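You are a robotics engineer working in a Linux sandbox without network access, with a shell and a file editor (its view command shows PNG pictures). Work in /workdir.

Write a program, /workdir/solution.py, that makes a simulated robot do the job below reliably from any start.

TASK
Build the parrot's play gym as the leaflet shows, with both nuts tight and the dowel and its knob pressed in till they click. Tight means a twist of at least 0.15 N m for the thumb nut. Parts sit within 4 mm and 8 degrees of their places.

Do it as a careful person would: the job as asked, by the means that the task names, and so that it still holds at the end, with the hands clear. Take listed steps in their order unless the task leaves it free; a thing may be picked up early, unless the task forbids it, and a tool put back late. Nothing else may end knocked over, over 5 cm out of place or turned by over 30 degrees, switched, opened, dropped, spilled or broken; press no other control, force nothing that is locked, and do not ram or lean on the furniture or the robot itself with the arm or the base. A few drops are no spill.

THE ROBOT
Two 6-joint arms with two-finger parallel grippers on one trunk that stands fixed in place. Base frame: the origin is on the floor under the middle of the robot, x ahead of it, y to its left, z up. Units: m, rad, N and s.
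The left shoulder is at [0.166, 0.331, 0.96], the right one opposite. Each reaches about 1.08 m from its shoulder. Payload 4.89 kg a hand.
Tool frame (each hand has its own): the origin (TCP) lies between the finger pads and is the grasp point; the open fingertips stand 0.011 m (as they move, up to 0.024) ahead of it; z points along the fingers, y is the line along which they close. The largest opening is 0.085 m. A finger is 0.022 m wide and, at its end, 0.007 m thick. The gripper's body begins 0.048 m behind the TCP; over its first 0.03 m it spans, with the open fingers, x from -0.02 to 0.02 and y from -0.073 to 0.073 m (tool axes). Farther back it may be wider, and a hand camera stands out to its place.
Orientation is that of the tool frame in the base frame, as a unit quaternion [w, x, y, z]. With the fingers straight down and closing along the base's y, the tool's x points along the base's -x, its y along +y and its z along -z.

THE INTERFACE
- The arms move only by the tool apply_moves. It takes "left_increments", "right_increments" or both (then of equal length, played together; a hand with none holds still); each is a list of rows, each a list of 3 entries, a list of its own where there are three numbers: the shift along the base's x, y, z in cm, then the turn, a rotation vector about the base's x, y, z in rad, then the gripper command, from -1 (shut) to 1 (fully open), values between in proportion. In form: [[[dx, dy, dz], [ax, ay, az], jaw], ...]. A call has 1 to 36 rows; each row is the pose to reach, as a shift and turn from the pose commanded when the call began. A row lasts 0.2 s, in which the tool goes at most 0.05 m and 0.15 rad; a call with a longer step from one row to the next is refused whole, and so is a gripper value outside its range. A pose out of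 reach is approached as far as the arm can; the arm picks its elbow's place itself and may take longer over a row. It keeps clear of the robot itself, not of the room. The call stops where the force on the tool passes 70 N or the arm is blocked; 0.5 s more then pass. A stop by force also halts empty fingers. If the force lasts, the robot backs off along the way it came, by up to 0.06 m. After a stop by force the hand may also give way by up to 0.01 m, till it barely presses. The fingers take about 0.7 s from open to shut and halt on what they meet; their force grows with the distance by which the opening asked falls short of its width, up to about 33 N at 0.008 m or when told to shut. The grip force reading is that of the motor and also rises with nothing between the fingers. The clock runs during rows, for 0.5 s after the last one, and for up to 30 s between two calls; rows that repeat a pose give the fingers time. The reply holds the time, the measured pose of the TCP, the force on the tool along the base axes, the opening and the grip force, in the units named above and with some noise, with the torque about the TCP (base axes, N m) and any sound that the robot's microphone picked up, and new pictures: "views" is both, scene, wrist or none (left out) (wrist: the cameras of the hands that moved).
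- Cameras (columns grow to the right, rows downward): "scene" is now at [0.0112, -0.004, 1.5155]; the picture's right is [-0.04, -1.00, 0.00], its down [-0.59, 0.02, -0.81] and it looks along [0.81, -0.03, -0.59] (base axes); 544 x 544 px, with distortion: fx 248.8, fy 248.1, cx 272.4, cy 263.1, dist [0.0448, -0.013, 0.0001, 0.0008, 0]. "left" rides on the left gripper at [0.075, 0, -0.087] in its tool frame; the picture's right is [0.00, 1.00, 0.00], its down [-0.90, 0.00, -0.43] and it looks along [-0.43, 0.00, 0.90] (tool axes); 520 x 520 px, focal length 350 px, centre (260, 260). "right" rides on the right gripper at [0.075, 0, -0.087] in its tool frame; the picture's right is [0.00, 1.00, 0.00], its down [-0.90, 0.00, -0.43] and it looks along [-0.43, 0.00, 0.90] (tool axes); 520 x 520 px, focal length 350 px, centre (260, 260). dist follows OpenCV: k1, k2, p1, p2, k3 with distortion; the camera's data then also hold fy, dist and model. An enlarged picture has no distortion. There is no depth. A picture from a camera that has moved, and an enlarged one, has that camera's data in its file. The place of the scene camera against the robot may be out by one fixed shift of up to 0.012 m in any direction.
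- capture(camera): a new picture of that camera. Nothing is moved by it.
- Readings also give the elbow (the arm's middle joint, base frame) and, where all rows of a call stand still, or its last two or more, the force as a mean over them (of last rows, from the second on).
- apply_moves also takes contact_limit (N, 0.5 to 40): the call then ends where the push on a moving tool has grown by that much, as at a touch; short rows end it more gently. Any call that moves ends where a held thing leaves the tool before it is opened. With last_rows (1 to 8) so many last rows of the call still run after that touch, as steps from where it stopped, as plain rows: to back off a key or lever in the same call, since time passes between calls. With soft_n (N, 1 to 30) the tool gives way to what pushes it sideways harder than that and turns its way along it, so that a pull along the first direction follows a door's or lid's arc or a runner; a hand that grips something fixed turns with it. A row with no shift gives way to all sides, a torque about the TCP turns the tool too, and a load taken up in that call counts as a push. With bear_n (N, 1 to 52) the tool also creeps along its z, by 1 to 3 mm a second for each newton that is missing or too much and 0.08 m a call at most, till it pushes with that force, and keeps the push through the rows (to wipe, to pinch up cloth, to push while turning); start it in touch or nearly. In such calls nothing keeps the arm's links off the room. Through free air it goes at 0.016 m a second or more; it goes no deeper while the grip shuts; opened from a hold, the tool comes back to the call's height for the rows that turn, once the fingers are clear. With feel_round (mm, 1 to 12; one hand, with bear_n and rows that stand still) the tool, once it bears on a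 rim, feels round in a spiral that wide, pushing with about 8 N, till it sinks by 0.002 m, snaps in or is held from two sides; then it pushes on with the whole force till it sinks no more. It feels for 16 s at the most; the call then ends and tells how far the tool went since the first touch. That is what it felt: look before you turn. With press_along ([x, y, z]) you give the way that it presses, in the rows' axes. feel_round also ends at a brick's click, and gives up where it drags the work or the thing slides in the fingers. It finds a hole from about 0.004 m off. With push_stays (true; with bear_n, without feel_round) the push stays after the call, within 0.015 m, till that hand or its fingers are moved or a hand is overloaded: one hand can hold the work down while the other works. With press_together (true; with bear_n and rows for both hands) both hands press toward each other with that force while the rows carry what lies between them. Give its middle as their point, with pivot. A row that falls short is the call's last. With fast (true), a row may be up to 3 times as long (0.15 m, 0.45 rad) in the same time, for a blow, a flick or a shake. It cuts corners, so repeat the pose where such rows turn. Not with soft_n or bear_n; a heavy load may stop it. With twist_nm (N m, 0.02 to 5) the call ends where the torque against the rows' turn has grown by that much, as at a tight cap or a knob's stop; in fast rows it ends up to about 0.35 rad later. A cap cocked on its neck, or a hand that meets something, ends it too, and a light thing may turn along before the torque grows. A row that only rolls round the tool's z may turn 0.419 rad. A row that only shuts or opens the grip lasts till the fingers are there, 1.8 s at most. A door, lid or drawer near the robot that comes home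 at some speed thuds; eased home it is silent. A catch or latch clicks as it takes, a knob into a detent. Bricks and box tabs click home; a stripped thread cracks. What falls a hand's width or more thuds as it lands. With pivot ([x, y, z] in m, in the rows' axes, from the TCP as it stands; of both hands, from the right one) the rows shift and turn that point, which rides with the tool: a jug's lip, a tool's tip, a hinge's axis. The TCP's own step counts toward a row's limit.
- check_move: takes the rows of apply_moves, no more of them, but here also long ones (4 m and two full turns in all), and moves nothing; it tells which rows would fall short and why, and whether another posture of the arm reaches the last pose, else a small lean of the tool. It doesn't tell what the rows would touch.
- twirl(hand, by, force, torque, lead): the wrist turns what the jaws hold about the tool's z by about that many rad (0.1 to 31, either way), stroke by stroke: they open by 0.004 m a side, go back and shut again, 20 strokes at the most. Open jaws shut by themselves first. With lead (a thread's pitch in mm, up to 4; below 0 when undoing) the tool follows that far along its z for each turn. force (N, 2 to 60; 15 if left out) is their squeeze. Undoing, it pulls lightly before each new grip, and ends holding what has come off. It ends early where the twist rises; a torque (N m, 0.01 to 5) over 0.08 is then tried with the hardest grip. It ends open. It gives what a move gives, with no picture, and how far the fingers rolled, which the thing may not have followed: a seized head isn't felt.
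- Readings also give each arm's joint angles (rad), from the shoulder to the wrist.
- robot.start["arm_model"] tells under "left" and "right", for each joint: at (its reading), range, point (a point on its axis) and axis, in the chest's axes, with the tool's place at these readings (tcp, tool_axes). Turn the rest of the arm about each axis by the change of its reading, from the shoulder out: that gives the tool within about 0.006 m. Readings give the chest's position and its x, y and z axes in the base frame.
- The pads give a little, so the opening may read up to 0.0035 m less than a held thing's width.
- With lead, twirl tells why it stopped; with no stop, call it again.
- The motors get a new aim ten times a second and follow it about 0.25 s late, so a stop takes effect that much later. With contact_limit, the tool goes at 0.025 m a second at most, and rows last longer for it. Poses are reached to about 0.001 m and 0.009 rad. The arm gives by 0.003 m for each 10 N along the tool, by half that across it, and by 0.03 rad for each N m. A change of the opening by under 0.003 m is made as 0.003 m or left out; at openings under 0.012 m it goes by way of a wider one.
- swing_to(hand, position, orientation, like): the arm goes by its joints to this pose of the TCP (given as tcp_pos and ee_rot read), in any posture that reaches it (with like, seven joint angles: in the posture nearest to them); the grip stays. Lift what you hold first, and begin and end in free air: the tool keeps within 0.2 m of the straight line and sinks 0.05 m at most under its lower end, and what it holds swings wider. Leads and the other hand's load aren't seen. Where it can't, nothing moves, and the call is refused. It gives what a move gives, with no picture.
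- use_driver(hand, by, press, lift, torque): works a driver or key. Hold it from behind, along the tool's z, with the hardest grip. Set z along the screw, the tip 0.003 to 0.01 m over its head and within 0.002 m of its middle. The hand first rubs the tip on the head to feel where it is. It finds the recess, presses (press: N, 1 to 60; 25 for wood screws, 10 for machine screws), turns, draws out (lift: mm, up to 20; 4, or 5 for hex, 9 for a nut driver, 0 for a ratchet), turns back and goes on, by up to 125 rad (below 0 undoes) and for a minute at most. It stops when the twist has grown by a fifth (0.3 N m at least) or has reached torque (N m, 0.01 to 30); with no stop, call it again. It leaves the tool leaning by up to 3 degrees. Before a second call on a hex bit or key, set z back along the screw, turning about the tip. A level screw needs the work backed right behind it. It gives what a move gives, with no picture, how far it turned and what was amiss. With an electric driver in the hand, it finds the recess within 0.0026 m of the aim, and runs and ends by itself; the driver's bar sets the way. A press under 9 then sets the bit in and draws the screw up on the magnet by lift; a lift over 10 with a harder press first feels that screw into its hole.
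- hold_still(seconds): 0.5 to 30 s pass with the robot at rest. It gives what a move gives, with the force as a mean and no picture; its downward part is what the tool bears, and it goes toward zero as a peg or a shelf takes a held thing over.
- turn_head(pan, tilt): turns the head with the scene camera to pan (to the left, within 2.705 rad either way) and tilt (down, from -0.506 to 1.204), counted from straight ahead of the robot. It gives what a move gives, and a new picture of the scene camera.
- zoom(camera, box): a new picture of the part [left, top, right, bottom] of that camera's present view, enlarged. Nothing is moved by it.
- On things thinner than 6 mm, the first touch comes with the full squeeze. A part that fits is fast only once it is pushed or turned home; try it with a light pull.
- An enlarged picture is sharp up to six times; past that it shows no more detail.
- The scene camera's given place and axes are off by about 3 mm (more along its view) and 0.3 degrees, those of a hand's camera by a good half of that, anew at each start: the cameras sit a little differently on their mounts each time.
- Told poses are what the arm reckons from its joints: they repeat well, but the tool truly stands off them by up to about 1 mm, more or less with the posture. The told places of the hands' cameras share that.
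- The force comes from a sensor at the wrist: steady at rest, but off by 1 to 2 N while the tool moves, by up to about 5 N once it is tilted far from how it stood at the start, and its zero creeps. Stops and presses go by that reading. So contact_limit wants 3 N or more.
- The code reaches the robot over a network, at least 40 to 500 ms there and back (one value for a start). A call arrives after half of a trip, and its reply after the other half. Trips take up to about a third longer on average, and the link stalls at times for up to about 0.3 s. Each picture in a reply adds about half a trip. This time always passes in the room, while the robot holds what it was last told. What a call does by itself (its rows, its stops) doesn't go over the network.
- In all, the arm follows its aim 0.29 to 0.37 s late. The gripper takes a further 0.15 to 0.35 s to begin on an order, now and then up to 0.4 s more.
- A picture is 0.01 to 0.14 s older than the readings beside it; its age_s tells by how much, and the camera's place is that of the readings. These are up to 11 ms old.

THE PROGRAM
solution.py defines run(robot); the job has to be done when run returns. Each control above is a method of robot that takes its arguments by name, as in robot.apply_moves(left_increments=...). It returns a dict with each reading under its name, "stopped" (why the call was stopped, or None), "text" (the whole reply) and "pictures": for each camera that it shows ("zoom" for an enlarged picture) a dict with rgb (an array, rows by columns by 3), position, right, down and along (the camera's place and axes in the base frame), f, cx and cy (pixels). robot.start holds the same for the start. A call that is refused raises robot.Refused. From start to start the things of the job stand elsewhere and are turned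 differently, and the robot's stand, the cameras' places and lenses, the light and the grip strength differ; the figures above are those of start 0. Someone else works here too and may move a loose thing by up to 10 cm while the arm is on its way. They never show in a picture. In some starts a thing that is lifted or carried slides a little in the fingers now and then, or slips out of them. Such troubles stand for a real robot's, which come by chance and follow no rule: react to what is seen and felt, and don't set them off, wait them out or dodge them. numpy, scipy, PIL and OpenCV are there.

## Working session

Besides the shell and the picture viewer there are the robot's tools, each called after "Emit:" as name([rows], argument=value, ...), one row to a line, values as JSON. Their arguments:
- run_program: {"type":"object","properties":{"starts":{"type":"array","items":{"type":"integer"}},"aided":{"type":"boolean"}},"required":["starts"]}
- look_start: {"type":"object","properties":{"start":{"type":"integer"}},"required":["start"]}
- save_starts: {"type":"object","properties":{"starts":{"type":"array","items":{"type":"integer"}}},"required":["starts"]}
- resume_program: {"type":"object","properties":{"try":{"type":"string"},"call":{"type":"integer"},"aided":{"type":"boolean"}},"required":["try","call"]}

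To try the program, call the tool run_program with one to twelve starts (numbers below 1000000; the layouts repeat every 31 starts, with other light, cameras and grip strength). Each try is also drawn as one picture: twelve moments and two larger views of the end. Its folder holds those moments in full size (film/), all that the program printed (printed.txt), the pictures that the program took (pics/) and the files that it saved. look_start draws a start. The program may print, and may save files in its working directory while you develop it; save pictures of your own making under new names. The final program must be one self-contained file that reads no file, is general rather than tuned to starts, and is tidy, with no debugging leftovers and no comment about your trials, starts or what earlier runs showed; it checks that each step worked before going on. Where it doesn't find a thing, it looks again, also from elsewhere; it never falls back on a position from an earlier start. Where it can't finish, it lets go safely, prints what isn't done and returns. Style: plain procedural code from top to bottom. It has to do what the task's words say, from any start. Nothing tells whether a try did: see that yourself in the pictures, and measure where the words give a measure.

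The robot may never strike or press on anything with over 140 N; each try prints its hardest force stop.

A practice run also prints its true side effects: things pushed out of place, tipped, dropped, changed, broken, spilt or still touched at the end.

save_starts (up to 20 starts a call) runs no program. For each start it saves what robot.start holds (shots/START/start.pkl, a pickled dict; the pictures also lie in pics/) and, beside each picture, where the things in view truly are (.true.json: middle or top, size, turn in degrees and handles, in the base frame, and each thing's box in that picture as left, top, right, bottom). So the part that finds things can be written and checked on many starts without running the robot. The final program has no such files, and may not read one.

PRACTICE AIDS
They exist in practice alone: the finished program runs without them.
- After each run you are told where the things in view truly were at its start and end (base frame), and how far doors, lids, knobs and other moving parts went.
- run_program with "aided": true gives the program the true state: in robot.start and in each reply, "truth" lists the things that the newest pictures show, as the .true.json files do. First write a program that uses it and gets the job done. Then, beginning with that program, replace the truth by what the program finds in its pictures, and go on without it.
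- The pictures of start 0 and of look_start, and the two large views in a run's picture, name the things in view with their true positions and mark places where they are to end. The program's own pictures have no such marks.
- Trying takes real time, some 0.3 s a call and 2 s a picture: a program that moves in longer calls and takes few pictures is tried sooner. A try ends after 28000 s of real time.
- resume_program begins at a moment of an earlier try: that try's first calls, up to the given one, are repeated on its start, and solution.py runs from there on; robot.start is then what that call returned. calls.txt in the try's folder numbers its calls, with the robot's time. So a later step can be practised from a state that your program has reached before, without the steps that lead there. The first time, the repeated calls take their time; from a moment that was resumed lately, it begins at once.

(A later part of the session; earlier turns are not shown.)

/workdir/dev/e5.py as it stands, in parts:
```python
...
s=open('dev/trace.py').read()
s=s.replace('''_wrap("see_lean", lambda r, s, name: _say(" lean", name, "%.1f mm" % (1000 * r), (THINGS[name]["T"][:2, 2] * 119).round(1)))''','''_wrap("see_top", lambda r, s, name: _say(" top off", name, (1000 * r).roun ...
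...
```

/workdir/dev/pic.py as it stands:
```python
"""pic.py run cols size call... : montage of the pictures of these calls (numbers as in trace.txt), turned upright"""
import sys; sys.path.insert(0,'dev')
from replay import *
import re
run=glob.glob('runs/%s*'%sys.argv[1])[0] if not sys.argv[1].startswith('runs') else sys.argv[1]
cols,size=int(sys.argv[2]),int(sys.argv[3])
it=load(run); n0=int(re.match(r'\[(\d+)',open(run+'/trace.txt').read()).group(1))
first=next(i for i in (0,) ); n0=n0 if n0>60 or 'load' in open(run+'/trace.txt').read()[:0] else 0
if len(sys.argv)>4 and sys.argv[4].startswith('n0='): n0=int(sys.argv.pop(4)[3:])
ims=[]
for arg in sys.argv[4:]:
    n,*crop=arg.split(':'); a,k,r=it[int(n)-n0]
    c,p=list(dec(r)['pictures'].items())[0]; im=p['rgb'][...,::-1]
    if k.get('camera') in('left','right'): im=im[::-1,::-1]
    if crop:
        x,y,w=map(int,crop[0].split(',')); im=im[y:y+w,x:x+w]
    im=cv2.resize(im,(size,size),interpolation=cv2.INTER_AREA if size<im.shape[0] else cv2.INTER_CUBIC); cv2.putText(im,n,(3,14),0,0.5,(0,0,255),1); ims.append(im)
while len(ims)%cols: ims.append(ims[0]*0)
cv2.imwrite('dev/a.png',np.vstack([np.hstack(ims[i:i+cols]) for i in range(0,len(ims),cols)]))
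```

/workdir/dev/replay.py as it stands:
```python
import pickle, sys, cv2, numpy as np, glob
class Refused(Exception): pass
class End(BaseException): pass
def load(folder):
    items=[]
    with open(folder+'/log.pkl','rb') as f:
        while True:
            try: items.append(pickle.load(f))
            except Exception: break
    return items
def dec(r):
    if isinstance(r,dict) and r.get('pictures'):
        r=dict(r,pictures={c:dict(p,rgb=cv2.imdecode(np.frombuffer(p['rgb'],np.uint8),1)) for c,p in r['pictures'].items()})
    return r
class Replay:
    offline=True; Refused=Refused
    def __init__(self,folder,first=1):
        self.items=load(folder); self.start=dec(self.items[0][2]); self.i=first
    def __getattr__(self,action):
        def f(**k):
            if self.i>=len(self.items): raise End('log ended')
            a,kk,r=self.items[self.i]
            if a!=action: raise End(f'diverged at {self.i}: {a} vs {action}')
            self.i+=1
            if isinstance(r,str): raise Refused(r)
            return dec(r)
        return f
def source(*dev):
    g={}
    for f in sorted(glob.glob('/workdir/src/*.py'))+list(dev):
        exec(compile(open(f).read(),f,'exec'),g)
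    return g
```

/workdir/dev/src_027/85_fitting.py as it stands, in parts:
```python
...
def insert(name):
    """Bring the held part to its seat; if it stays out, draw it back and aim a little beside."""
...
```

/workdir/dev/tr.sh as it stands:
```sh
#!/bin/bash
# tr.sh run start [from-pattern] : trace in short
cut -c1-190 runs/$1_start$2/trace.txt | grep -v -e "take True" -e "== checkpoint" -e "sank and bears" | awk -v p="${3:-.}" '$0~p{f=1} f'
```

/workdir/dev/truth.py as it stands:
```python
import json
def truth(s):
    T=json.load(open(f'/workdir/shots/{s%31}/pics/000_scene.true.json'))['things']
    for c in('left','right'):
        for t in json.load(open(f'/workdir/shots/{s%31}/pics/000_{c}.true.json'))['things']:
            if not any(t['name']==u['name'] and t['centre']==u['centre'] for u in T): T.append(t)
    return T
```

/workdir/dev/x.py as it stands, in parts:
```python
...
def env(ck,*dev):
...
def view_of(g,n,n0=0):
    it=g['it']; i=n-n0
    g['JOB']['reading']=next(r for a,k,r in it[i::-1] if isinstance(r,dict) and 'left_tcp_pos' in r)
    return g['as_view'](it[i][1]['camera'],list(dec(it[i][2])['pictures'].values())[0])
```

Emit:
run_program(starts=[62,63,64,65,66,67,68,69], aided=true)

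```text
start 62: the program ran to its end; ended at 989 s after 346 calls; force stops 0; side effects: none; picture: runs/028_start62/film.png
truly, at the start (base frame, m): play gym base middle [0.889, 0.073, 0.752], turned -90.0 degrees; perch post middle [0.86, 0.479, 0.841], turned -94.0 degrees; perch post middle [0.934, 0.474, 0.841], turned -94.0 degrees; long perch middle [0.67, 0.01, 0.749], turned -84.0 degrees; ladder side middle [0.891, 0.421, 0.814], turned -94.0 degrees; ladder side middle [0.887, 0.367, 0.814], turned -94.0 degrees; red rung middle [0.671, 0.272, 0.749], turned -95.0 degrees; yellow rung middle [0.738, 0.44, 0.749], turned -31.0 degrees; green rung middle [0.765, 0.314, 0.749], turned -103.0 degrees; blue rung middle [1.026, 0.389, 0.749], turned -122.0 degrees; blue chew block middle [0.764, -0.171, 0.749], turned 35.0 degrees; orange chew wheel middle [0.96, -0.388, 0.748], turned -40.0 degrees; purple chew block middle [0.873, -0.13, 0.749], turned -68.0 degrees; yellow chew wheel middle [0.692, -0.246, 0.748], turned -127.0 degrees; red chew block middle [0.694, -0.418, 0.749], turned -127.0 degrees; feed cup middle [0.845, -0.255, 0.758], turned 152.0 degrees
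truly, at the end (base frame, m): play gym base middle [0.843, 0.074, 0.752], turned -89.0 degrees; perch post middle [0.913, -0.06, 0.845], turned -89.0 degrees; perch post middle [0.91, 0.21, 0.845], turned -89.0 degrees; long perch middle [0.911, 0.076, 0.924], turned -89.0 degrees; ladder side middle [0.815, 0.182, 0.817], turned -89.0 degrees; ladder side middle [0.736, 0.289, 0.767], turned -100.0 degrees; red rung middle [0.669, 0.266, 0.749], turned -95.0 degrees; yellow rung middle [0.738, 0.44, 0.749], turned -31.0 degrees; green rung middle [0.785, 0.302, 0.749], turned -107.0 degrees; blue rung middle [1.026, 0.389, 0.749], turned -122.0 degrees; blue chew block middle [0.764, -0.171, 0.749], turned 35.0 degrees; orange chew wheel middle [0.96, -0.388, 0.748], turned -40.0 degrees; purple chew block middle [0.873, -0.13, 0.749], turned -68.0 degrees; yellow chew wheel middle [0.692, -0.246, 0.748], turned -127.0 degrees; red chew block middle [0.694, -0.418, 0.749], turned -127.0 degrees; feed cup middle [0.845, -0.255, 0.758], turned 152.0 degrees
the right post is not at home in its seat
the left ladder side has slipped out of the fingers
the right ladder side has slipped out of the fingers
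the right ladder side is not where it was
the right ladder side is not where it was
the right ladder side is not where it was
the right ladder side is not where it was
the right ladder side is not where it was
the right ladder side is not where it was
the right ladder side is not where it was
gave up right ladder side
Not built in: blue block, orange wheel, purple hexagon, yellow wheel, red block, green knob, back cup, front cup

start 63: the program ran to its end; ended at 774 s after 243 calls; force stops 0; side effects: none; picture: runs/028_start63/film.png
truly, at the start (base frame, m): play gym base middle [0.847, 0.06, 0.752], turned -89.0 degrees; perch post middle [0.847, 0.433, 0.841], turned -89.0 degrees; perch post middle [0.922, 0.434, 0.841], turned -89.0 degrees; long perch middle [0.694, 0.045, 0.749], turned -84.0 degrees; ladder side middle [0.883, 0.378, 0.814], turned -89.0 degrees; ladder side middle [0.884, 0.324, 0.814], turned -89.0 degrees; red rung middle [0.717, 0.32, 0.749], turned 82.0 degrees; yellow rung middle [1.001, 0.221, 0.749], turned -78.0 degrees; green rung middle [0.855, 0.504, 0.749], turned 3.0 degrees; blue rung middle [0.677, 0.494, 0.749], turned 96.0 degrees; blue chew block middle [0.796, -0.262, 0.749], turned 8.0 degrees; orange chew wheel middle [0.647, -0.276, 0.748], turned 28.0 degrees; purple chew block middle [0.77, -0.358, 0.749], turned 63.0 degrees; yellow chew wheel middle [0.939, -0.337, 0.748], turned -140.0 degrees; red chew block middle [1.035, -0.285, 0.749], turned -12.0 degrees; feed cup middle [0.818, -0.195, 0.758], turned 157.0 degrees
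truly, at the end (base frame, m): play gym base middle [0.847, 0.06, 0.752], turned -89.0 degrees; perch post middle [0.916, -0.074, 0.844], turned -90.0 degrees; perch post middle [0.914, 0.196, 0.844], turned -90.0 degrees; long perch middle [0.914, 0.061, 0.924], turned -89.0 degrees; ladder side middle [0.819, 0.168, 0.817], turned -90.0 degrees; ladder side middle [0.651, 0.258, 0.762], turned -177.0 degrees; red rung middle [0.631, 0.332, 0.749], turned 85.0 degrees; yellow rung middle [1.001, 0.221, 0.749], turned -78.0 degrees; green rung middle [0.855, 0.504, 0.749], turned 3.0 degrees; blue rung middle [0.677, 0.494, 0.749], turned 96.0 degrees; blue chew block middle [0.796, -0.262, 0.749], turned 8.0 degrees; orange chew wheel middle [0.647, -0.276, 0.748], turned 28.0 degrees; purple chew block middle [0.77, -0.358, 0.749], turned 63.0 degrees; yellow chew wheel middle [0.939, -0.337, 0.748], turned -140.0 degrees; red chew block middle [1.035, -0.285, 0.749], turned -12.0 degrees; feed cup middle [0.818, -0.195, 0.758], turned 157.0 degrees
the perch is not where it was
the left ladder side has slipped out of the fingers
the right ladder side has slipped out of the fingers
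the right ladder side is not where it was
the right ladder side is not where it was
the right ladder side is not where it was
the right ladder side is not where it was
the right ladder side is not where it was
the right ladder side is not where it was
the right ladder side is not where it was
gave up right ladder side
the dowel has slipped out of the fingers
Not built in: blue block, orange wheel, purple hexagon, yellow wheel, red block, green knob, back cup, front cup

start 64: the program ran to its end; ended at 680 s after 236 calls; force stops 0; side effects: none; picture: runs/028_start64/film.png
truly, at the start (base frame, m): play gym base middle [0.878, -0.036, 0.752], turned -97.0 degrees; perch post middle [0.911, 0.34, 0.841], turned -98.0 degrees; perch post middle [0.985, 0.329, 0.841], turned -98.0 degrees; long perch middle [0.658, -0.034, 0.749], turned -97.0 degrees; ladder side middle [0.938, 0.279, 0.814], turned -98.0 degrees; ladder side middle [0.93, 0.226, 0.814], turned -98.0 degrees; red rung middle [0.676, 0.149, 0.749], turned -6.0 degrees; yellow rung middle [0.771, 0.385, 0.749], turned -176.0 degrees; green rung middle [0.72, 0.212, 0.749], turned -19.0 degrees; blue rung middle [0.713, 0.267, 0.749], turned 179.0 degrees; blue chew block middle [0.836, -0.405, 0.749], turned -176.0 degrees; orange chew wheel middle [0.813, -0.305, 0.748], turned -88.0 degrees; purple chew block middle [0.662, -0.437, 0.749], turned 13.0 degrees; yellow chew wheel middle [0.701, -0.245, 0.748], turned 147.0 degrees; red chew block middle [0.653, -0.31, 0.749], turned -40.0 degrees; feed cup middle [0.953, -0.274, 0.758], turned 119.0 degrees
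truly, at the end (base frame, m): play gym base middle [0.878, -0.036, 0.752], turned -97.0 degrees; perch post middle [0.928, -0.178, 0.844], turned -98.0 degrees; perch post middle [0.963, 0.089, 0.844], turned -98.0 degrees; long perch middle [0.945, -0.045, 0.924], turned -97.0 degrees; ladder side middle [0.865, 0.075, 0.817], turned -97.0 degrees; ladder side middle [0.856, 0.009, 0.817], turned -97.0 degrees; red rung middle [0.676, 0.149, 0.749], turned -6.0 degrees; yellow rung middle [0.771, 0.385, 0.749], turned -176.0 degrees; green rung middle [0.72, 0.212, 0.749], turned -19.0 degrees; blue rung middle [0.713, 0.267, 0.749], turned 179.0 degrees; blue chew block middle [0.836, -0.405, 0.749], turned -176.0 degrees; orange chew wheel middle [0.813, -0.305, 0.748], turned -88.0 degrees; purple chew block middle [0.662, -0.437, 0.749], turned 13.0 degrees; yellow chew wheel middle [0.701, -0.245, 0.748], turned 147.0 degrees; red chew block middle [0.653, -0.31, 0.749], turned -40.0 degrees; feed cup middle [0.953, -0.274, 0.758], turned 119.0 degrees
the left ladder side has slipped out of the fingers
the right ladder side has slipped out of the fingers
Not built in: blue block, orange wheel, purple hexagon, yellow wheel, red block, green knob, back cup, front cup

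start 65: the program ran to its end; ended at 916 s after 329 calls; force stops 0; side effects: gym rung1 on the floor; picture: runs/028_start65/film.png
truly, at the start (base frame, m): play gym base middle [0.884, 0.118, 0.752], turned -94.0 degrees; perch post middle [0.865, 0.478, 0.841], turned -90.0 degrees; perch post middle [0.94, 0.478, 0.841], turned -90.0 degrees; long perch middle [0.734, 0.125, 0.749], turned -88.0 degrees; ladder side middle [0.9, 0.422, 0.814], turned -90.0 degrees; ladder side middle [0.9, 0.368, 0.814], turned -90.0 degrees; red rung middle [0.794, 0.422, 0.749], turned -89.0 degrees; yellow rung middle [0.651, 0.249, 0.749], turned -78.0 degrees; green rung middle [0.709, 0.496, 0.749], turned 94.0 degrees; blue rung middle [0.972, 0.577, 0.749], turned -175.0 degrees; blue chew block middle [0.692, -0.274, 0.749], turned 67.0 degrees; orange chew wheel middle [0.794, -0.254, 0.748], turned 154.0 degrees; purple chew block middle [0.913, -0.359, 0.749], turned 151.0 degrees; yellow chew wheel middle [0.657, -0.148, 0.748], turned -100.0 degrees; red chew block middle [0.64, 0.028, 0.749], turned 63.0 degrees; feed cup middle [0.816, -0.159, 0.758], turned 34.0 degrees
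truly, at the end (base frame, m): play gym base middle [0.827, 0.118, 0.752], turned -93.0 degrees; perch post middle [0.888, -0.02, 0.844], turned -93.0 degrees; perch post middle [0.902, 0.249, 0.844], turned -93.0 degrees; long perch middle [0.894, 0.115, 0.924], turned -93.0 degrees; ladder side middle [0.802, 0.228, 0.825], turned -93.0 degrees; ladder side middle [0.802, 0.162, 0.817], turned -93.0 degrees; red rung middle [0.794, 0.422, 0.749], turned -89.0 degrees; yellow rung middle [0.358, -0.064, 0.009], turned 179.0 degrees; green rung middle [0.711, 0.502, 0.749], turned 94.0 degrees; blue rung middle [0.972, 0.577, 0.749], turned -175.0 degrees; blue chew block middle [0.692, -0.274, 0.749], turned 67.0 degrees; orange chew wheel middle [0.794, -0.254, 0.748], turned 154.0 degrees; purple chew block middle [0.913, -0.359, 0.749], turned 151.0 degrees; yellow chew wheel middle [0.657, -0.148, 0.748], turned -100.0 degrees; red chew block middle [0.64, 0.028, 0.749], turned 63.0 degrees; feed cup middle [0.816, -0.159, 0.758], turned 34.0 degrees
the left ladder side has slipped out of the fingers
the right ladder side has slipped out of the fingers
the dowel has slipped out of the fingers
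the dowel has shifted too far in the fingers
Not built in: blue block, orange wheel, purple hexagon, yellow wheel, red block, green knob, back cup, front cup

start 66: the program ran to its end; ended at 672 s after 244 calls; force stops 0; side effects: none; picture: runs/028_start66/film.png
truly, at the start (base frame, m): play gym base middle [0.861, 0.086, 0.752], turned -81.0 degrees; perch post middle [0.861, 0.464, 0.841], turned -100.0 degrees; perch post middle [0.935, 0.451, 0.841], turned -100.0 degrees; long perch middle [0.692, 0.164, 0.749], turned -89.0 degrees; ladder side middle [0.886, 0.403, 0.814], turned -100.0 degrees; ladder side middle [0.877, 0.349, 0.814], turned -100.0 degrees; red rung middle [0.645, 0.376, 0.749], turned -96.0 degrees; yellow rung middle [0.745, 0.383, 0.749], turned -81.0 degrees; green rung middle [0.719, 0.491, 0.749], turned 6.0 degrees; blue rung middle [0.744, 0.581, 0.749], turned 165.0 degrees; blue chew block middle [0.846, -0.129, 0.749], turned 1.0 degrees; orange chew wheel middle [0.648, -0.305, 0.748], turned 78.0 degrees; purple chew block middle [0.764, -0.402, 0.749], turned -16.0 degrees; yellow chew wheel middle [0.662, -0.123, 0.748], turned -123.0 degrees; red chew block middle [1.089, -0.324, 0.749], turned -42.0 degrees; feed cup middle [1.063, -0.133, 0.758], turned 20.0 degrees
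truly, at the end (base frame, m): play gym base middle [0.843, 0.078, 0.752], turned -80.0 degrees; perch post middle [0.932, -0.043, 0.844], turned -80.0 degrees; perch post middle [0.887, 0.223, 0.844], turned -80.0 degrees; long perch middle [0.91, 0.09, 0.924], turned 99.0 degrees; ladder side middle [0.798, 0.18, 0.817], turned -81.0 degrees; ladder side middle [0.809, 0.115, 0.817], turned -80.0 degrees; red rung middle [0.645, 0.376, 0.749], turned -96.0 degrees; yellow rung middle [0.745, 0.383, 0.749], turned -81.0 degrees; green rung middle [0.719, 0.491, 0.749], turned 6.0 degrees; blue rung middle [0.744, 0.581, 0.749], turned 165.0 degrees; blue chew block middle [0.846, -0.129, 0.749], turned 1.0 degrees; orange chew wheel middle [0.648, -0.305, 0.748], turned 78.0 degrees; purple chew block middle [0.764, -0.402, 0.749], turned -16.0 degrees; yellow chew wheel middle [0.662, -0.123, 0.748], turned -123.0 degrees; red chew block middle [1.089, -0.324, 0.749], turned -42.0 degrees; feed cup middle [1.063, -0.133, 0.758], turned 20.0 degrees
the left ladder side has slipped out of the fingers
the right ladder side has slipped out of the fingers
Not built in: blue block, orange wheel, purple hexagon, yellow wheel, red block, green knob, back cup, front cup

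start 67: the program ran to its end; ended at 1085 s after 322 calls; force stops 0; side effects: gym rung2 on the floor; picture: runs/028_start67/film.png
truly, at the start (base frame, m): play gym base middle [0.823, -0.026, 0.752], turned -90.0 degrees; perch post middle [0.914, 0.342, 0.841], turned -102.0 degrees; perch post middle [0.987, 0.326, 0.841], turned -102.0 degrees; long perch middle [0.686, -0.059, 0.749], turned -91.0 degrees; ladder side middle [0.936, 0.28, 0.814], turned -102.0 degrees; ladder side middle [0.924, 0.227, 0.814], turned -102.0 degrees; red rung middle [0.67, 0.415, 0.749], turned 12.0 degrees; yellow rung middle [0.629, 0.065, 0.749], turned -96.0 degrees; green rung middle [0.639, 0.263, 0.749], turned -81.0 degrees; blue rung middle [0.761, 0.329, 0.749], turned -7.0 degrees; blue chew block middle [0.791, -0.487, 0.749], turned 91.0 degrees; orange chew wheel middle [0.76, -0.36, 0.748], turned -138.0 degrees; purple chew block middle [0.731, -0.497, 0.749], turned 117.0 degrees; yellow chew wheel middle [0.733, -0.575, 0.748], turned 152.0 degrees; red chew block middle [0.956, -0.367, 0.749], turned 28.0 degrees; feed cup middle [0.87, -0.245, 0.758], turned 7.0 degrees
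truly, at the end (base frame, m): play gym base middle [0.823, -0.026, 0.752], turned -90.0 degrees; perch post middle [0.891, -0.161, 0.845], turned -90.0 degrees; perch post middle [0.89, 0.109, 0.845], turned -90.0 degrees; long perch middle [0.891, -0.026, 0.924], turned -90.0 degrees; ladder side middle [0.795, 0.082, 0.817], turned -90.0 degrees; ladder side middle [0.65, 0.138, 0.746], turned -131.0 degrees; red rung middle [0.67, 0.415, 0.749], turned 12.0 degrees; yellow rung middle [0.629, 0.065, 0.749], turned -96.0 degrees; green rung middle [0.403, 0.483, 0.009], turned 111.0 degrees; blue rung middle [0.761, 0.329, 0.749], turned -7.0 degrees; blue chew block middle [0.791, -0.487, 0.749], turned 91.0 degrees; orange chew wheel middle [0.76, -0.36, 0.748], turned -138.0 degrees; purple chew block middle [0.731, -0.497, 0.749], turned 117.0 degrees; yellow chew wheel middle [0.733, -0.575, 0.748], turned 152.0 degrees; red chew block middle [0.956, -0.367, 0.749], turned 28.0 degrees; feed cup middle [0.87, -0.245, 0.758], turned 7.0 degrees
the left ladder side has slipped out of the fingers
the right ladder side has slipped out of the fingers
the right ladder side is not where it was
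the right ladder side is not where it was
the right ladder side is not where it was
the right ladder side is not where it was
the right ladder side is not where it was
the right ladder side is not where it was
the right ladder side is not where it was
gave up right ladder side
the dowel has slipped out of the fingers
Not built in: blue block, orange wheel, purple hexagon, yellow wheel, red block, green knob, back cup, front cup

start 68: the program ran to its end; ended at 731 s after 297 calls; force stops 0; side effects: none; picture: runs/028_start68/film.png
truly, at the start (base frame, m): play gym base middle [0.849, 0.026, 0.752], turned -91.0 degrees; perch post middle [0.839, 0.418, 0.841], turned -85.0 degrees; perch post middle [0.914, 0.425, 0.841], turned -85.0 degrees; long perch middle [0.664, 0.057, 0.749], turned -93.0 degrees; ladder side middle [0.878, 0.365, 0.814], turned -85.0 degrees; ladder side middle [0.883, 0.312, 0.814], turned -85.0 degrees; red rung middle [0.65, 0.301, 0.749], turned -79.0 degrees; yellow rung middle [0.799, 0.524, 0.749], turned -4.0 degrees; green rung middle [0.737, 0.364, 0.749], turned 130.0 degrees; blue rung middle [0.693, 0.457, 0.749], turned 3.0 degrees; blue chew block middle [0.88, -0.326, 0.749], turned -104.0 degrees; orange chew wheel middle [0.81, -0.231, 0.748], turned -12.0 degrees; purple chew block middle [0.702, -0.3, 0.749], turned 104.0 degrees; yellow chew wheel middle [0.654, -0.205, 0.748], turned -2.0 degrees; red chew block middle [0.679, -0.137, 0.749], turned -58.0 degrees; feed cup middle [1.009, -0.093, 0.758], turned -134.0 degrees
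truly, at the end (base frame, m): play gym base middle [0.848, 0.026, 0.752], turned -91.0 degrees; perch post middle [0.915, -0.11, 0.844], turned -91.0 degrees; perch post middle [0.918, 0.161, 0.844], turned -90.0 degrees; long perch middle [0.916, 0.025, 0.924], turned -91.0 degrees; ladder side middle [0.823, 0.134, 0.817], turned -91.0 degrees; ladder side middle [0.822, 0.069, 0.817], turned -91.0 degrees; red rung middle [0.65, 0.301, 0.749], turned -79.0 degrees; yellow rung middle [0.799, 0.524, 0.749], turned -4.0 degrees; green rung middle [0.737, 0.364, 0.749], turned 130.0 degrees; blue rung middle [0.693, 0.457, 0.749], turned 3.0 degrees; blue chew block middle [0.88, -0.326, 0.749], turned -104.0 degrees; orange chew wheel middle [0.81, -0.231, 0.748], turned -12.0 degrees; purple chew block middle [0.702, -0.3, 0.749], turned 104.0 degrees; yellow chew wheel middle [0.654, -0.205, 0.748], turned -2.0 degrees; red chew block middle [0.679, -0.137, 0.749], turned -58.0 degrees; feed cup middle [0.649, -0.275, 0.758], turned -148.0 degrees
the perch is not where it was
the left ladder side has slipped out of the fingers
the left ladder side cannot be lined up
the right ladder side has slipped out of the fingers
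the dowel has slipped out of the fingers
Not built in: blue block, orange wheel, purple hexagon, yellow wheel, red block, green knob, back cup, front cup

start 69: the program ran to its end; ended at 956 s after 299 calls; force stops 0; side effects: none; picture: runs/028_start69/film.png
truly, at the start (base frame, m): play gym base middle [0.883, 0.07, 0.752], turned -93.0 degrees; perch post middle [0.864, 0.478, 0.841], turned -99.0 degrees; perch post middle [0.938, 0.466, 0.841], turned -99.0 degrees; long perch middle [0.73, 0.061, 0.749], turned -90.0 degrees; ladder side middle [0.89, 0.417, 0.814], turned -99.0 degrees; ladder side middle [0.882, 0.364, 0.814], turned -99.0 degrees; red rung middle [0.643, 0.224, 0.749], turned 115.0 degrees; yellow rung middle [0.724, 0.302, 0.749], turned -91.0 degrees; green rung middle [0.768, 0.358, 0.749], turned -91.0 degrees; blue rung middle [0.705, 0.503, 0.749], turned 35.0 degrees; blue chew block middle [0.759, -0.365, 0.749], turned -10.0 degrees; orange chew wheel middle [0.78, -0.163, 0.748], turned -129.0 degrees; purple chew block middle [0.9, -0.167, 0.749], turned -141.0 degrees; yellow chew wheel middle [1.029, -0.312, 0.748], turned 146.0 degrees; red chew block middle [0.878, -0.322, 0.749], turned -80.0 degrees; feed cup middle [0.917, -0.258, 0.758], turned 89.0 degrees
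truly, at the end (base frame, m): play gym base middle [0.883, 0.07, 0.752], turned -93.0 degrees; perch post middle [0.944, -0.068, 0.844], turned -93.0 degrees; perch post middle [0.957, 0.201, 0.844], turned -93.0 degrees; long perch middle [0.951, 0.067, 0.924], turned -93.0 degrees; ladder side middle [0.861, 0.179, 0.817], turned -93.0 degrees; ladder side middle [0.673, 0.185, 0.76], turned -173.0 degrees; red rung middle [0.625, 0.218, 0.749], turned 116.0 degrees; yellow rung middle [0.756, 0.291, 0.749], turned -74.0 degrees; green rung middle [0.77, 0.358, 0.749], turned -88.0 degrees; blue rung middle [0.705, 0.503, 0.749], turned 35.0 degrees; blue chew block middle [0.759, -0.365, 0.749], turned -10.0 degrees; orange chew wheel middle [0.78, -0.163, 0.748], turned -129.0 degrees; purple chew block middle [0.9, -0.167, 0.749], turned -141.0 degrees; yellow chew wheel middle [1.029, -0.312, 0.748], turned 146.0 degrees; red chew block middle [0.878, -0.322, 0.749], turned -80.0 degrees; feed cup middle [0.917, -0.258, 0.758], turned 89.0 degrees
the left ladder side has slipped out of the fingers
the right ladder side has slipped out of the fingers
the right ladder side is not where it was
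the right ladder side is not where it was
the right ladder side is not where it was
the right ladder side is not where it was
the right ladder side is not where it was
the right ladder side is not where it was
the right ladder side is not where it was
gave up right ladder side
the dowel has slipped out of the fingers
Not built in: blue block, orange wheel, purple hexagon, yellow wheel, red block, green knob, back cup, front cup
```

```bash
cd /workdir; for s in 62 63 67 69; do echo == $s; dev/tr.sh 028 $s 'DROP right ladder' | grep -v -e "stock$" | head -14 | cut -c1-200; done
```

```text
== 62
[226 596s] DROP right ladder side row 5 of 18 (620 315 913 y1 l0)
[227 597s] MISHAP in play the right ladder side has slipped out of the fingers
[231 600s]  has moved green rung ERR(-19.5 11.9 0.6 t0)
[233 614s]  confirm scene ['(757 302 746 y-2 l90)'] -> (737 289 767 y-8 l85) 0.94 all ['0.94', '0.94', '0.94'] own 386
[233 614s]  locate right ladder side True (737 289 767 y-8 l85) None ERR(0.6 0.7 0.1 t85)
[265 702s]  locate green rung False None None 
[265 702s] plan right ladder side None
[265 702s] plan SHIFT right ladder side left c5.6 t5 a-102 over s0.633 -> t0 a0 undr s0.721 STAGE(845.9 101.5 771.1 y-60.0 l90.0) grip [ 48.  23. 107.] (6s)
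[267 713s]  sight right ladder side False d(0.0 0.0 0.0 | 0.0 0.0 0.0) ERR(0.6 0.7 0.1 t85)
[267 713s] MISHAP in take the right ladder side is not where it was
[273 730s]  confirm scene ['(737 289 767 y-9 l85)'] -> (737 288 767 y-8 l85) 0.90 all ['0.90', '0.86', '0.86', '0.86', '0.86'] own 410
[273 730s]  locate right ladder side True (737 288 767 y-8 l85) None ERR(0.7 -0.2 0.1 t85)
[273 730s] plan right ladder side None
[273 730s] plan SHIFT right ladder side left c5.6 t5 a-102 over s0.634 -> t0 a0 undr s0.721 STAGE(845.9 101.5 771.1 y-60.0 l90.0) grip [ 48.  23. 107.] (6s)
== 63
[142 359s] DROP right ladder side row 3 of 17 (656 296 903 y-0 l0)
[143 361s] MISHAP in play the right ladder side has slipped out of the fingers
[147 364s]  has moved red rung ERR(86.8 -10.6 0.5 t0)
[149 386s]  confirm scene ['(656 262 746 y2 l90)', '(653 248 746 y104 l90)'] -> (650 259 763 y2 l90) 0.80 all ['0.48', '0.45', '0.80'] own 410
[149 386s]  locate right ladder side True (650 259 763 y2 l90) None ERR(-0.8 1.4 1.1 t90)
[151 399s]  confirm scene ['(631 334 750 y175 l0)'] -> (631 333 750 y175 l0) 1.05 all ['1.05', '0.97', '0.93', '0.97', '0.97', '0.97'] own 113
[151 399s]  locate red rung True (631 333 750 y175 l0) None ERR(-0.3 1.0 0.5 t0)
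[151 399s] plan right ladder side None
[151 399s] plan SHIFT right ladder side left c4.4 t15 a-177 undr s0.632 -> t0 a0 undr s0.527 STAGE(745.9 351.5 746.0 y-60.0 l90.0) grip [ 48.  23. 107.] (2s)
[153 406s]  sight right ladder side False d(0.0 0.0 0.0 | 0.0 0.0 0.0) ERR(-0.8 1.4 1.1 t90)
[153 406s] MISHAP in take the right ladder side is not where it was
[159 433s]  confirm scene ['(650 260 763 y2 l90)', '(650 261 746 y3 l90)', '(654 256 746 y102 l90)'] -> (651 259 763 y3 l90) 0.90 all ['0.90', '0.50', '0.85', '0.85', '0.85', '0.85'] own 273
[159 433s]  locate right ladder side True (651 259 763 y3 l90) None ERR(-0.4 1.1 1.1 t90)
[159 433s] plan right ladder side None
== 67
[181 609s] DROP right ladder side row 5 of 17 (628 197 912 y-0 l1)
[182 610s] MISHAP in play the right ladder side has slipped out of the fingers
[186 614s]  has moved green rung ERR(235.6 -219.7 740.6 t0)
[188 633s]  confirm scene ['(650 139 746 y4 l90)', '(650 138 746 y-176 l90)'] -> (650 138 746 y4 l90) 0.93 all ['0.93', '0.55', '0.87', '0.88', '0.88', '0.87'] own 88
[188 633s]  locate right ladder side True (650 138 746 y4 l90) None ERR(0.2 0.1 0.1 t90)
[226 763s]  locate green rung False None None 
[226 763s] plan right ladder side None
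[226 763s] plan SHIFT right ladder side left c6.1 t0 a-41 undr s0.476 -> t0 a-105 undr s0.517 STAGE(720.9 251.5 746.1 y-60.0 l90.0) grip [-56.  21.  20.] (2s)
[229 773s]  sight right ladder side False d(0.0 0.0 0.0 | 0.0 0.0 0.0) ERR(0.2 0.1 0.1 t90)
[229 773s] MISHAP in take the right ladder side is not where it was
[235 795s]  confirm scene ['(650 139 746 y4 l90)', '(650 139 746 y4 l90)', '(650 138 746 y-176 l90)'] -> (650 139 746 y4 l90) 0.92 all ['0.92', '0.92', '0.55', '0.86', '0.86', '0.86'] own 11
[235 795s]  locate right ladder side True (650 139 746 y4 l90) None ERR(0.1 0.6 0.1 t90)
[235 795s] plan right ladder side None
[235 795s] plan SHIFT right ladder side left c6.1 t0 a-41 undr s0.476 -> t0 a-105 undr s0.517 STAGE(720.9 251.5 746.1 y-60.0 l90.0) grip [-56.  21.  20.] (3s)
== 69
[151 403s] DROP right ladder side row 9 of 17 (778 179 948 y-2 l0)
[152 405s] MISHAP in play the right ladder side has slipped out of the fingers
[156 409s]  has moved red rung ERR(19.4 8.4 1.1 t0)
[156 409s]  has moved yellow rung ERR(-30.3 13.3 1.1 t0)
[158 428s]  confirm scene ['(675 191 747 y3 l90)', '(677 191 747 y106 l90)'] -> (673 187 762 y7 l90) 0.79 all ['0.50', '0.50', '0.50', '0.79', '0.79', '0.79'] own 441
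[158 428s]  locate right ladder side True (673 187 762 y7 l90) None ERR(0.0 1.7 2.4 t90)
[160 463s]  confirm scene ['(627 220 750 y26 l0)', '(627 220 750 y26 l0)'] -> (624 217 750 y26 l0) 0.97 all ['0.97', '0.97'] own 162
[160 463s]  locate red rung True (624 217 750 y26 l0) None ERR(-0.9 -0.8 1.1 t0)
[162 474s]  confirm scene ['(757 294 750 y16 l0)'] -> (755 292 750 y16 l0) 1.06 all ['1.06', '0.96', '0.96', '0.96', '0.96', '0.96'] own 188
[162 474s]  locate yellow rung True (755 292 750 y16 l0) None ERR(-0.6 1.4 1.1 t0)
[162 474s] plan right ladder side None
[162 474s] plan SHIFT right ladder side left c5.0 t13 a-173 undr s0.671 -> t0 a0 undr s0.743 STAGE(870.9 101.5 771.6 y-60.0 l90.0) grip [ 48.  23. 107.] (2s)
[164 487s]  sight right ladder side False d(0.0 0.0 0.0 | 0.0 0.0 0.0) ERR(0.0 1.7 2.4 t90)
[164 487s] MISHAP in take the right ladder side is not where it was
```

```bash
cd /workdir; export OMP_NUM_THREADS=1; for a in 62:267 63:153 67:229 69:164; do python dev/pic.py runs/028_start${a%:*} 1 400 ${a#*:}; cp dev/a.png /tmp/p_${a%:*}.png; done; python dev/pic.py runs/028_start62 1 400 233;  cp dev/a.png /tmp/p_x.png;  python dev/pic.py runs/028_start67 1 400 188;  cp dev/a.png /tmp/p_y.png; python -c "
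import cv2,numpy as np
r=lambda s:cv2.imread('/tmp/p_%s.png'%s)
cv2.imwrite('dev/a.png',np.vstack([np.hstack([r(s) for s in (62,63,'x')]),np.hstack([r(s) for s in (67,69,'y')])]))"; grep -h "DROP" runs/028_*/trace.txt | cut -c1-100
```

```text
[177 481s] DROP left ladder side row 5 of 13 (731 260 898 y-0 l0)
[226 596s] DROP right ladder side row 5 of 18 (620 315 913 y1 l0)
[110 288s] DROP left ladder side row 2 of 12 (757 323 915 y1 l0)
[142 359s] DROP right ladder side row 3 of 17 (656 296 903 y-0 l0)
[212 694s] DROP dowel row 7 of 14 (710 65 893 y0 l0)
[102 269s] DROP left ladder side row 2 of 12 (808 226 915 y-8 l0)
[141 444s] DROP right ladder side row 12 of 18 (823 37 923 y-8 l0)
[128 339s] DROP left ladder side row 8 of 12 (805 228 858 y-4 l0)
[211 578s] DROP right ladder side row 6 of 17 (646 310 921 y-1 l0)
[272 716s] DROP dowel row 0 of 14 (799 345 932 y15 l0)
[113 296s] DROP left ladder side row 1 of 13 (769 389 924 y-6 l0)
[153 460s] DROP right ladder side row 2 of 17 (802 300 987 y-4 l1)
[101 224s] DROP left ladder side row 7 of 13 (731 110 879 y0 l0)
[181 609s] DROP right ladder side row 5 of 17 (628 197 912 y-0 l1)
[288 1020s] DROP dowel row 13 of 17 (783 -64 860 y1 l0)
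[136 365s] DROP left ladder side row 2 of 13 (760 316 917 y3 l0)
[216 556s] DROP right ladder side row 10 of 18 (746 134 948 y-0 l0)
[263 653s] DROP dowel row 5 of 14 (733 105 904 y5 l0)
[119 306s] DROP left ladder side row 1 of 13 (783 401 924 y-8 l0)
[151 403s] DROP right ladder side row 9 of 17 (778 179 948 y-2 l0)
[223 779s] DROP dowel row 5 of 14 (752 153 905 y-0 l0)
```

View /workdir/dev/a.png

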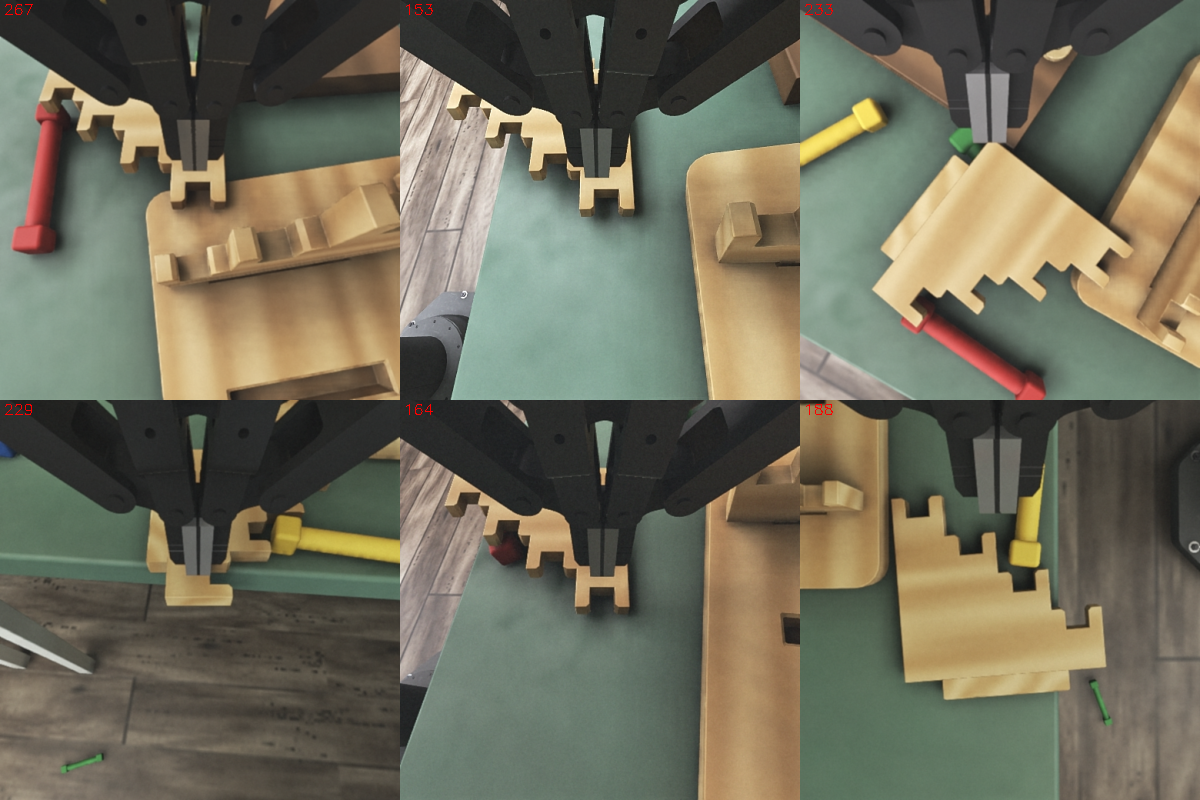

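```bash
cd /workdir; cat dev/dry.py; ls shots | tr '\n' ' '; cat > dev/s6.py <<'EOF'
import sys; sys.path.insert(0,'dev')
from x import *
for s,n in ((62,267),(63,153),(67,229),(69,164)):
    g=env('runs/028_start%d/ck/%d.pkl'%(s,n)); name='right ladder side'; v=view_of(g,n); t=g['THINGS'][name]; o=g['solids']([name])
    print(s,g['refine'](t['shape'],t['T'],[v],g['FLAT_MOVES'],o)[1:],g['colour_share'](v,t,t['T'],o))
EOF
OMP_NUM_THREADS=1 python dev/s6.py
```

```text
"""Kinematic dry run of the planner on true layouts."""
import sys,time,pickle; sys.path.insert(0,'dev')
from replay import *
from truth import truth
g=source('dev/rec.py'); globals().update(g); _p=g['_p']
NM={'play gym base':'base','long perch':'perch','blue chew block':'blue block','red chew block':'red block','purple chew block':'purple hexagon','orange chew wheel':'orange wheel','yellow chew wheel':'yellow wheel'}
def put_tool(hand,T):
    q=Rotation.from_matrix(T[:3,:3]).as_quat()
    JOB['reading'][hand+'_tcp_pos']=T[:3,3]; JOB['reading'][hand+'_ee_rot']=q[[3,0,1,2]]
def layout(s):
    class R: start=pickle.load(open(f'shots/{s%31}/start.pkl','rb'))
    set_up(R)
    for h in HANDS: put_tool(h,PARKED[h])
    tr=truth(s); cups=['back cup','front cup']; nuts=['left nut','right nut']
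    for t in tr:
        n=NM.get(t['name'],t['name'])
        if n=='feed cup': n=cups.pop(0) if cups else None
        if n and 'nut' in n: n=nuts.pop(0) if nuts else None
        if n in THINGS and n!='dowel':
            sh=THINGS[n]['shape']; THINGS[n]['T']=pose([*t['centre'][:2],0.74-sh['low'][2]])@spin(Z,t['yaw']+90)
    posts=sorted([t for t in tr if t['name']=='perch post'],key=lambda t:t['centre'][0])
    yaw=np.degrees(np.arctan2(*(np.array(posts[1]['centre'])-posts[0]['centre'])[1::-1]))
    R_=pose([*posts[0]['centre'][:2],0.74])@spin(Z,yaw)@pose([0.035,-0.068,0])
    THINGS['rack'].update(T=R_,shape=shapes()['rack'])
    for n,p in RACK_PLACES.items(): THINGS[n].update(T=R_@pose(np.array([*p,RACK_TOP])*MM),on='rack')
    JOB['table outline']=np.array([(0.575,-0.62),(1.33,-0.62),(1.33,0.64),(0.575,0.64)],np.float32); JOB['right end']=-0.77
    b=THINGS['base']['T']
    add_thing('leaflet','leaflet','white',make_shape([slab([(-6,0),(-6,8),(150,275),(260,275),(260,0)],(-218,218),[0,2,1])],spacing=50,mesh=15))
    THINGS['leaflet']['T'],JOB['table outline']=pickle.load(open('dev/leaf.pkl','rb'))[s]; JOB['right end']=JOB['table outline'][:,1].min()-0.15
    rng=np.random.default_rng(s)
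    for n,t in THINGS.items():
        while t['T'] is None:
            T=pose([rng.uniform(0.66,1.05),rng.uniform(-0.45,-0.1),0.74-t['shape']['low'][2]])
            if room(t['shape'],T,solids(),0.016)>=0.016 and level_under(T[:3,3])<0.741: t['T']=T
    a,b=THINGS['left nut'],THINGS['right nut']
    if a['T'][1,3]<b['T'][1,3]: a['T'],b['T']=b['T'],a['T']
def desc(hand,T):
    f=T[:3,2]; return "t%.0f a%.0f %s s%.3f"%(np.degrees(np.arccos(min(1,-f[2]))),np.degrees(np.arctan2(f[1],f[0])),'over' if T[2,0]>0.05 else 'undr',posture(hand,T)['stretch'])
def disturb(s,what,out):
    if what:
        rng=np.random.default_rng(s)
        for n in ([what] if what in THINGS else [n for n in ORDER if not THINGS[n]['on'] and rng.random()<0.3]):
            th=THINGS[n]; oth=solids([n]+[m for m in ORDER if THINGS[m]['on']==n])
            for _ in range(300):
                a=rng.uniform(0,2*np.pi); d=rng.uniform(0.05,0.1)*np.array([np.cos(a),np.sin(a),0])
                T=shifted(th['T']@spin(Z,rng.uniform(-20,20)),d)
                if room(th['shape'],T,oth,0.008)>=0.008 and all(on_table(p,0.01) for p in apply(T,th['shape']['cloud'])[::7]):
                    settle(n,T); out.append('moved %s %s'%(n,_p(T)) if what in THINGS else n); break
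    if remoteness(THINGS['base']['T'])>LONG_REACH:
        sh=best_shift(remoteness,solids(['base'])); out.append('remote %.3f %s'%(remoteness(THINGS['base']['T']),sh if sh is None else sh.round(2)))
        if sh is not None: settle('base',shifted(THINGS['base']['T'],sh))
def plot(path='dev/a.png'):
    im=np.full((760,1300,3),255,np.uint8)
    px=lambda p:np.c_[650-p[:,1]*1000,1300-p[:,0]*1000].astype(np.int32)
    cv2.polylines(im,[px(JOB['table outline'])],True,(0,0,0))
    for n,t in THINGS.items():
        if t['T'] is None: continue
        for c in t['shape']['corners']: cv2.polylines(im,[cv2.convexHull(px(apply(t['T'],c)))],True,(0,0,200))
        cv2.putText(im,n,tuple(map(int,px(t['T'][None,:3,3])[0])),0,0.4,(200,0,0))
    cv2.imwrite(path,im)
if __name__=='__main__':
  def _ld(name,T): out.append('EARLY %s %s'%(name,_p(T))); THINGS[name]['T']=T
  g.update(take=lambda *a:True,lay_down=_ld)
  verbose='-v' in sys.argv
  what=next((a[2:] for a in sys.argv if a.startswith('--')),None)
  for s in [int(a) for a in sys.argv[1:] if a[0]!='-']:
    layout(s%31); out=[]; t00=time.time()
    disturb(s,what,out)
    for name in ORDER:
        if not THINGS[name]['on']:
            fetch_early(name)
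    out.append('%.0fs'%(time.time()-t00))
    for name,*_ in leaflet_steps():
        th=THINGS[name]
        if ORDER.index(name)<6 and remoteness(THINGS['base']['T'])>LONG_REACH:
            sh=best_shift(remoteness,solids(['base']+[m for m in ORDER if THINGS[m]['on']=='base']))
            if sh is not None: settle('base',shifted(THINGS['base']['T'],sh)); out.append('later %s %s'%(name,sh.round(2)))
        for k in range(3):
            t0=time.time()
            p=plan_move(name,solids([name])) or plan_shift(name, source_site(name, solids([name]))) or plan_askew(name)
            if p is None and ORDER.index(name)<6:
                sh=best_shift(lambda T:-room(th['shape'],th['T'],[(shapes()['base'],T,0)],0.03),solids(['base']+[m for m in ORDER if THINGS[m]['on']=='base']))
                if sh is not None: settle('base',shifted(THINGS['base']['T'],sh)); out.append('SLID %s'%sh.round(2)); continue
            if p is None: out.append('FAIL '+name); break
            p['T']=p['target']['T']
            if verbose: print(f"{name:18s} {p['hand']:5s} cost {p['cost']:.1f} {desc(p['hand'],p['take'])} -> {desc(p['hand'],p['leave'])} {'' if p['final'] else 'STAGE '+_p(p['T'])} grip {(inverse(p['T'])@p['leave'])[:3,3]*1000//1} {time.time()-t0:.1f}s")
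            if not p['final']: out.append('stage %s %.1f'%(name,p['cost']))
            elif p['cost']>6.5: out.append('%s %.1f'%(name,p['cost']))
            th.update(T=p['T'],on=None)
            if p['final']: break
        th.update(T=seat_pose(name),on='base',done=True)
    print(s,_p(THINGS['base']['T']),'%.0fs'%(time.time()-t00),out,flush=True)
0 1 10 11 12 13 14 15 16 17 18 19 2 3 4 5 6 7 8 9 62 (np.float64(0.9506172839506173), 162) (np.float64(0.16722408026755853), np.float64(1.0))
63 (np.float64(0.9358974358974359), 156) (np.float64(0.14715719063545152), np.float64(0.9772727272727273))
67 (np.float64(0.7857142857142857), 112) (np.float64(0.15384615384615385), np.float64(1.0))
69 (np.float64(0.8782051282051282), 156) (np.float64(0.1605351170568562), np.float64(0.8958333333333334))
```

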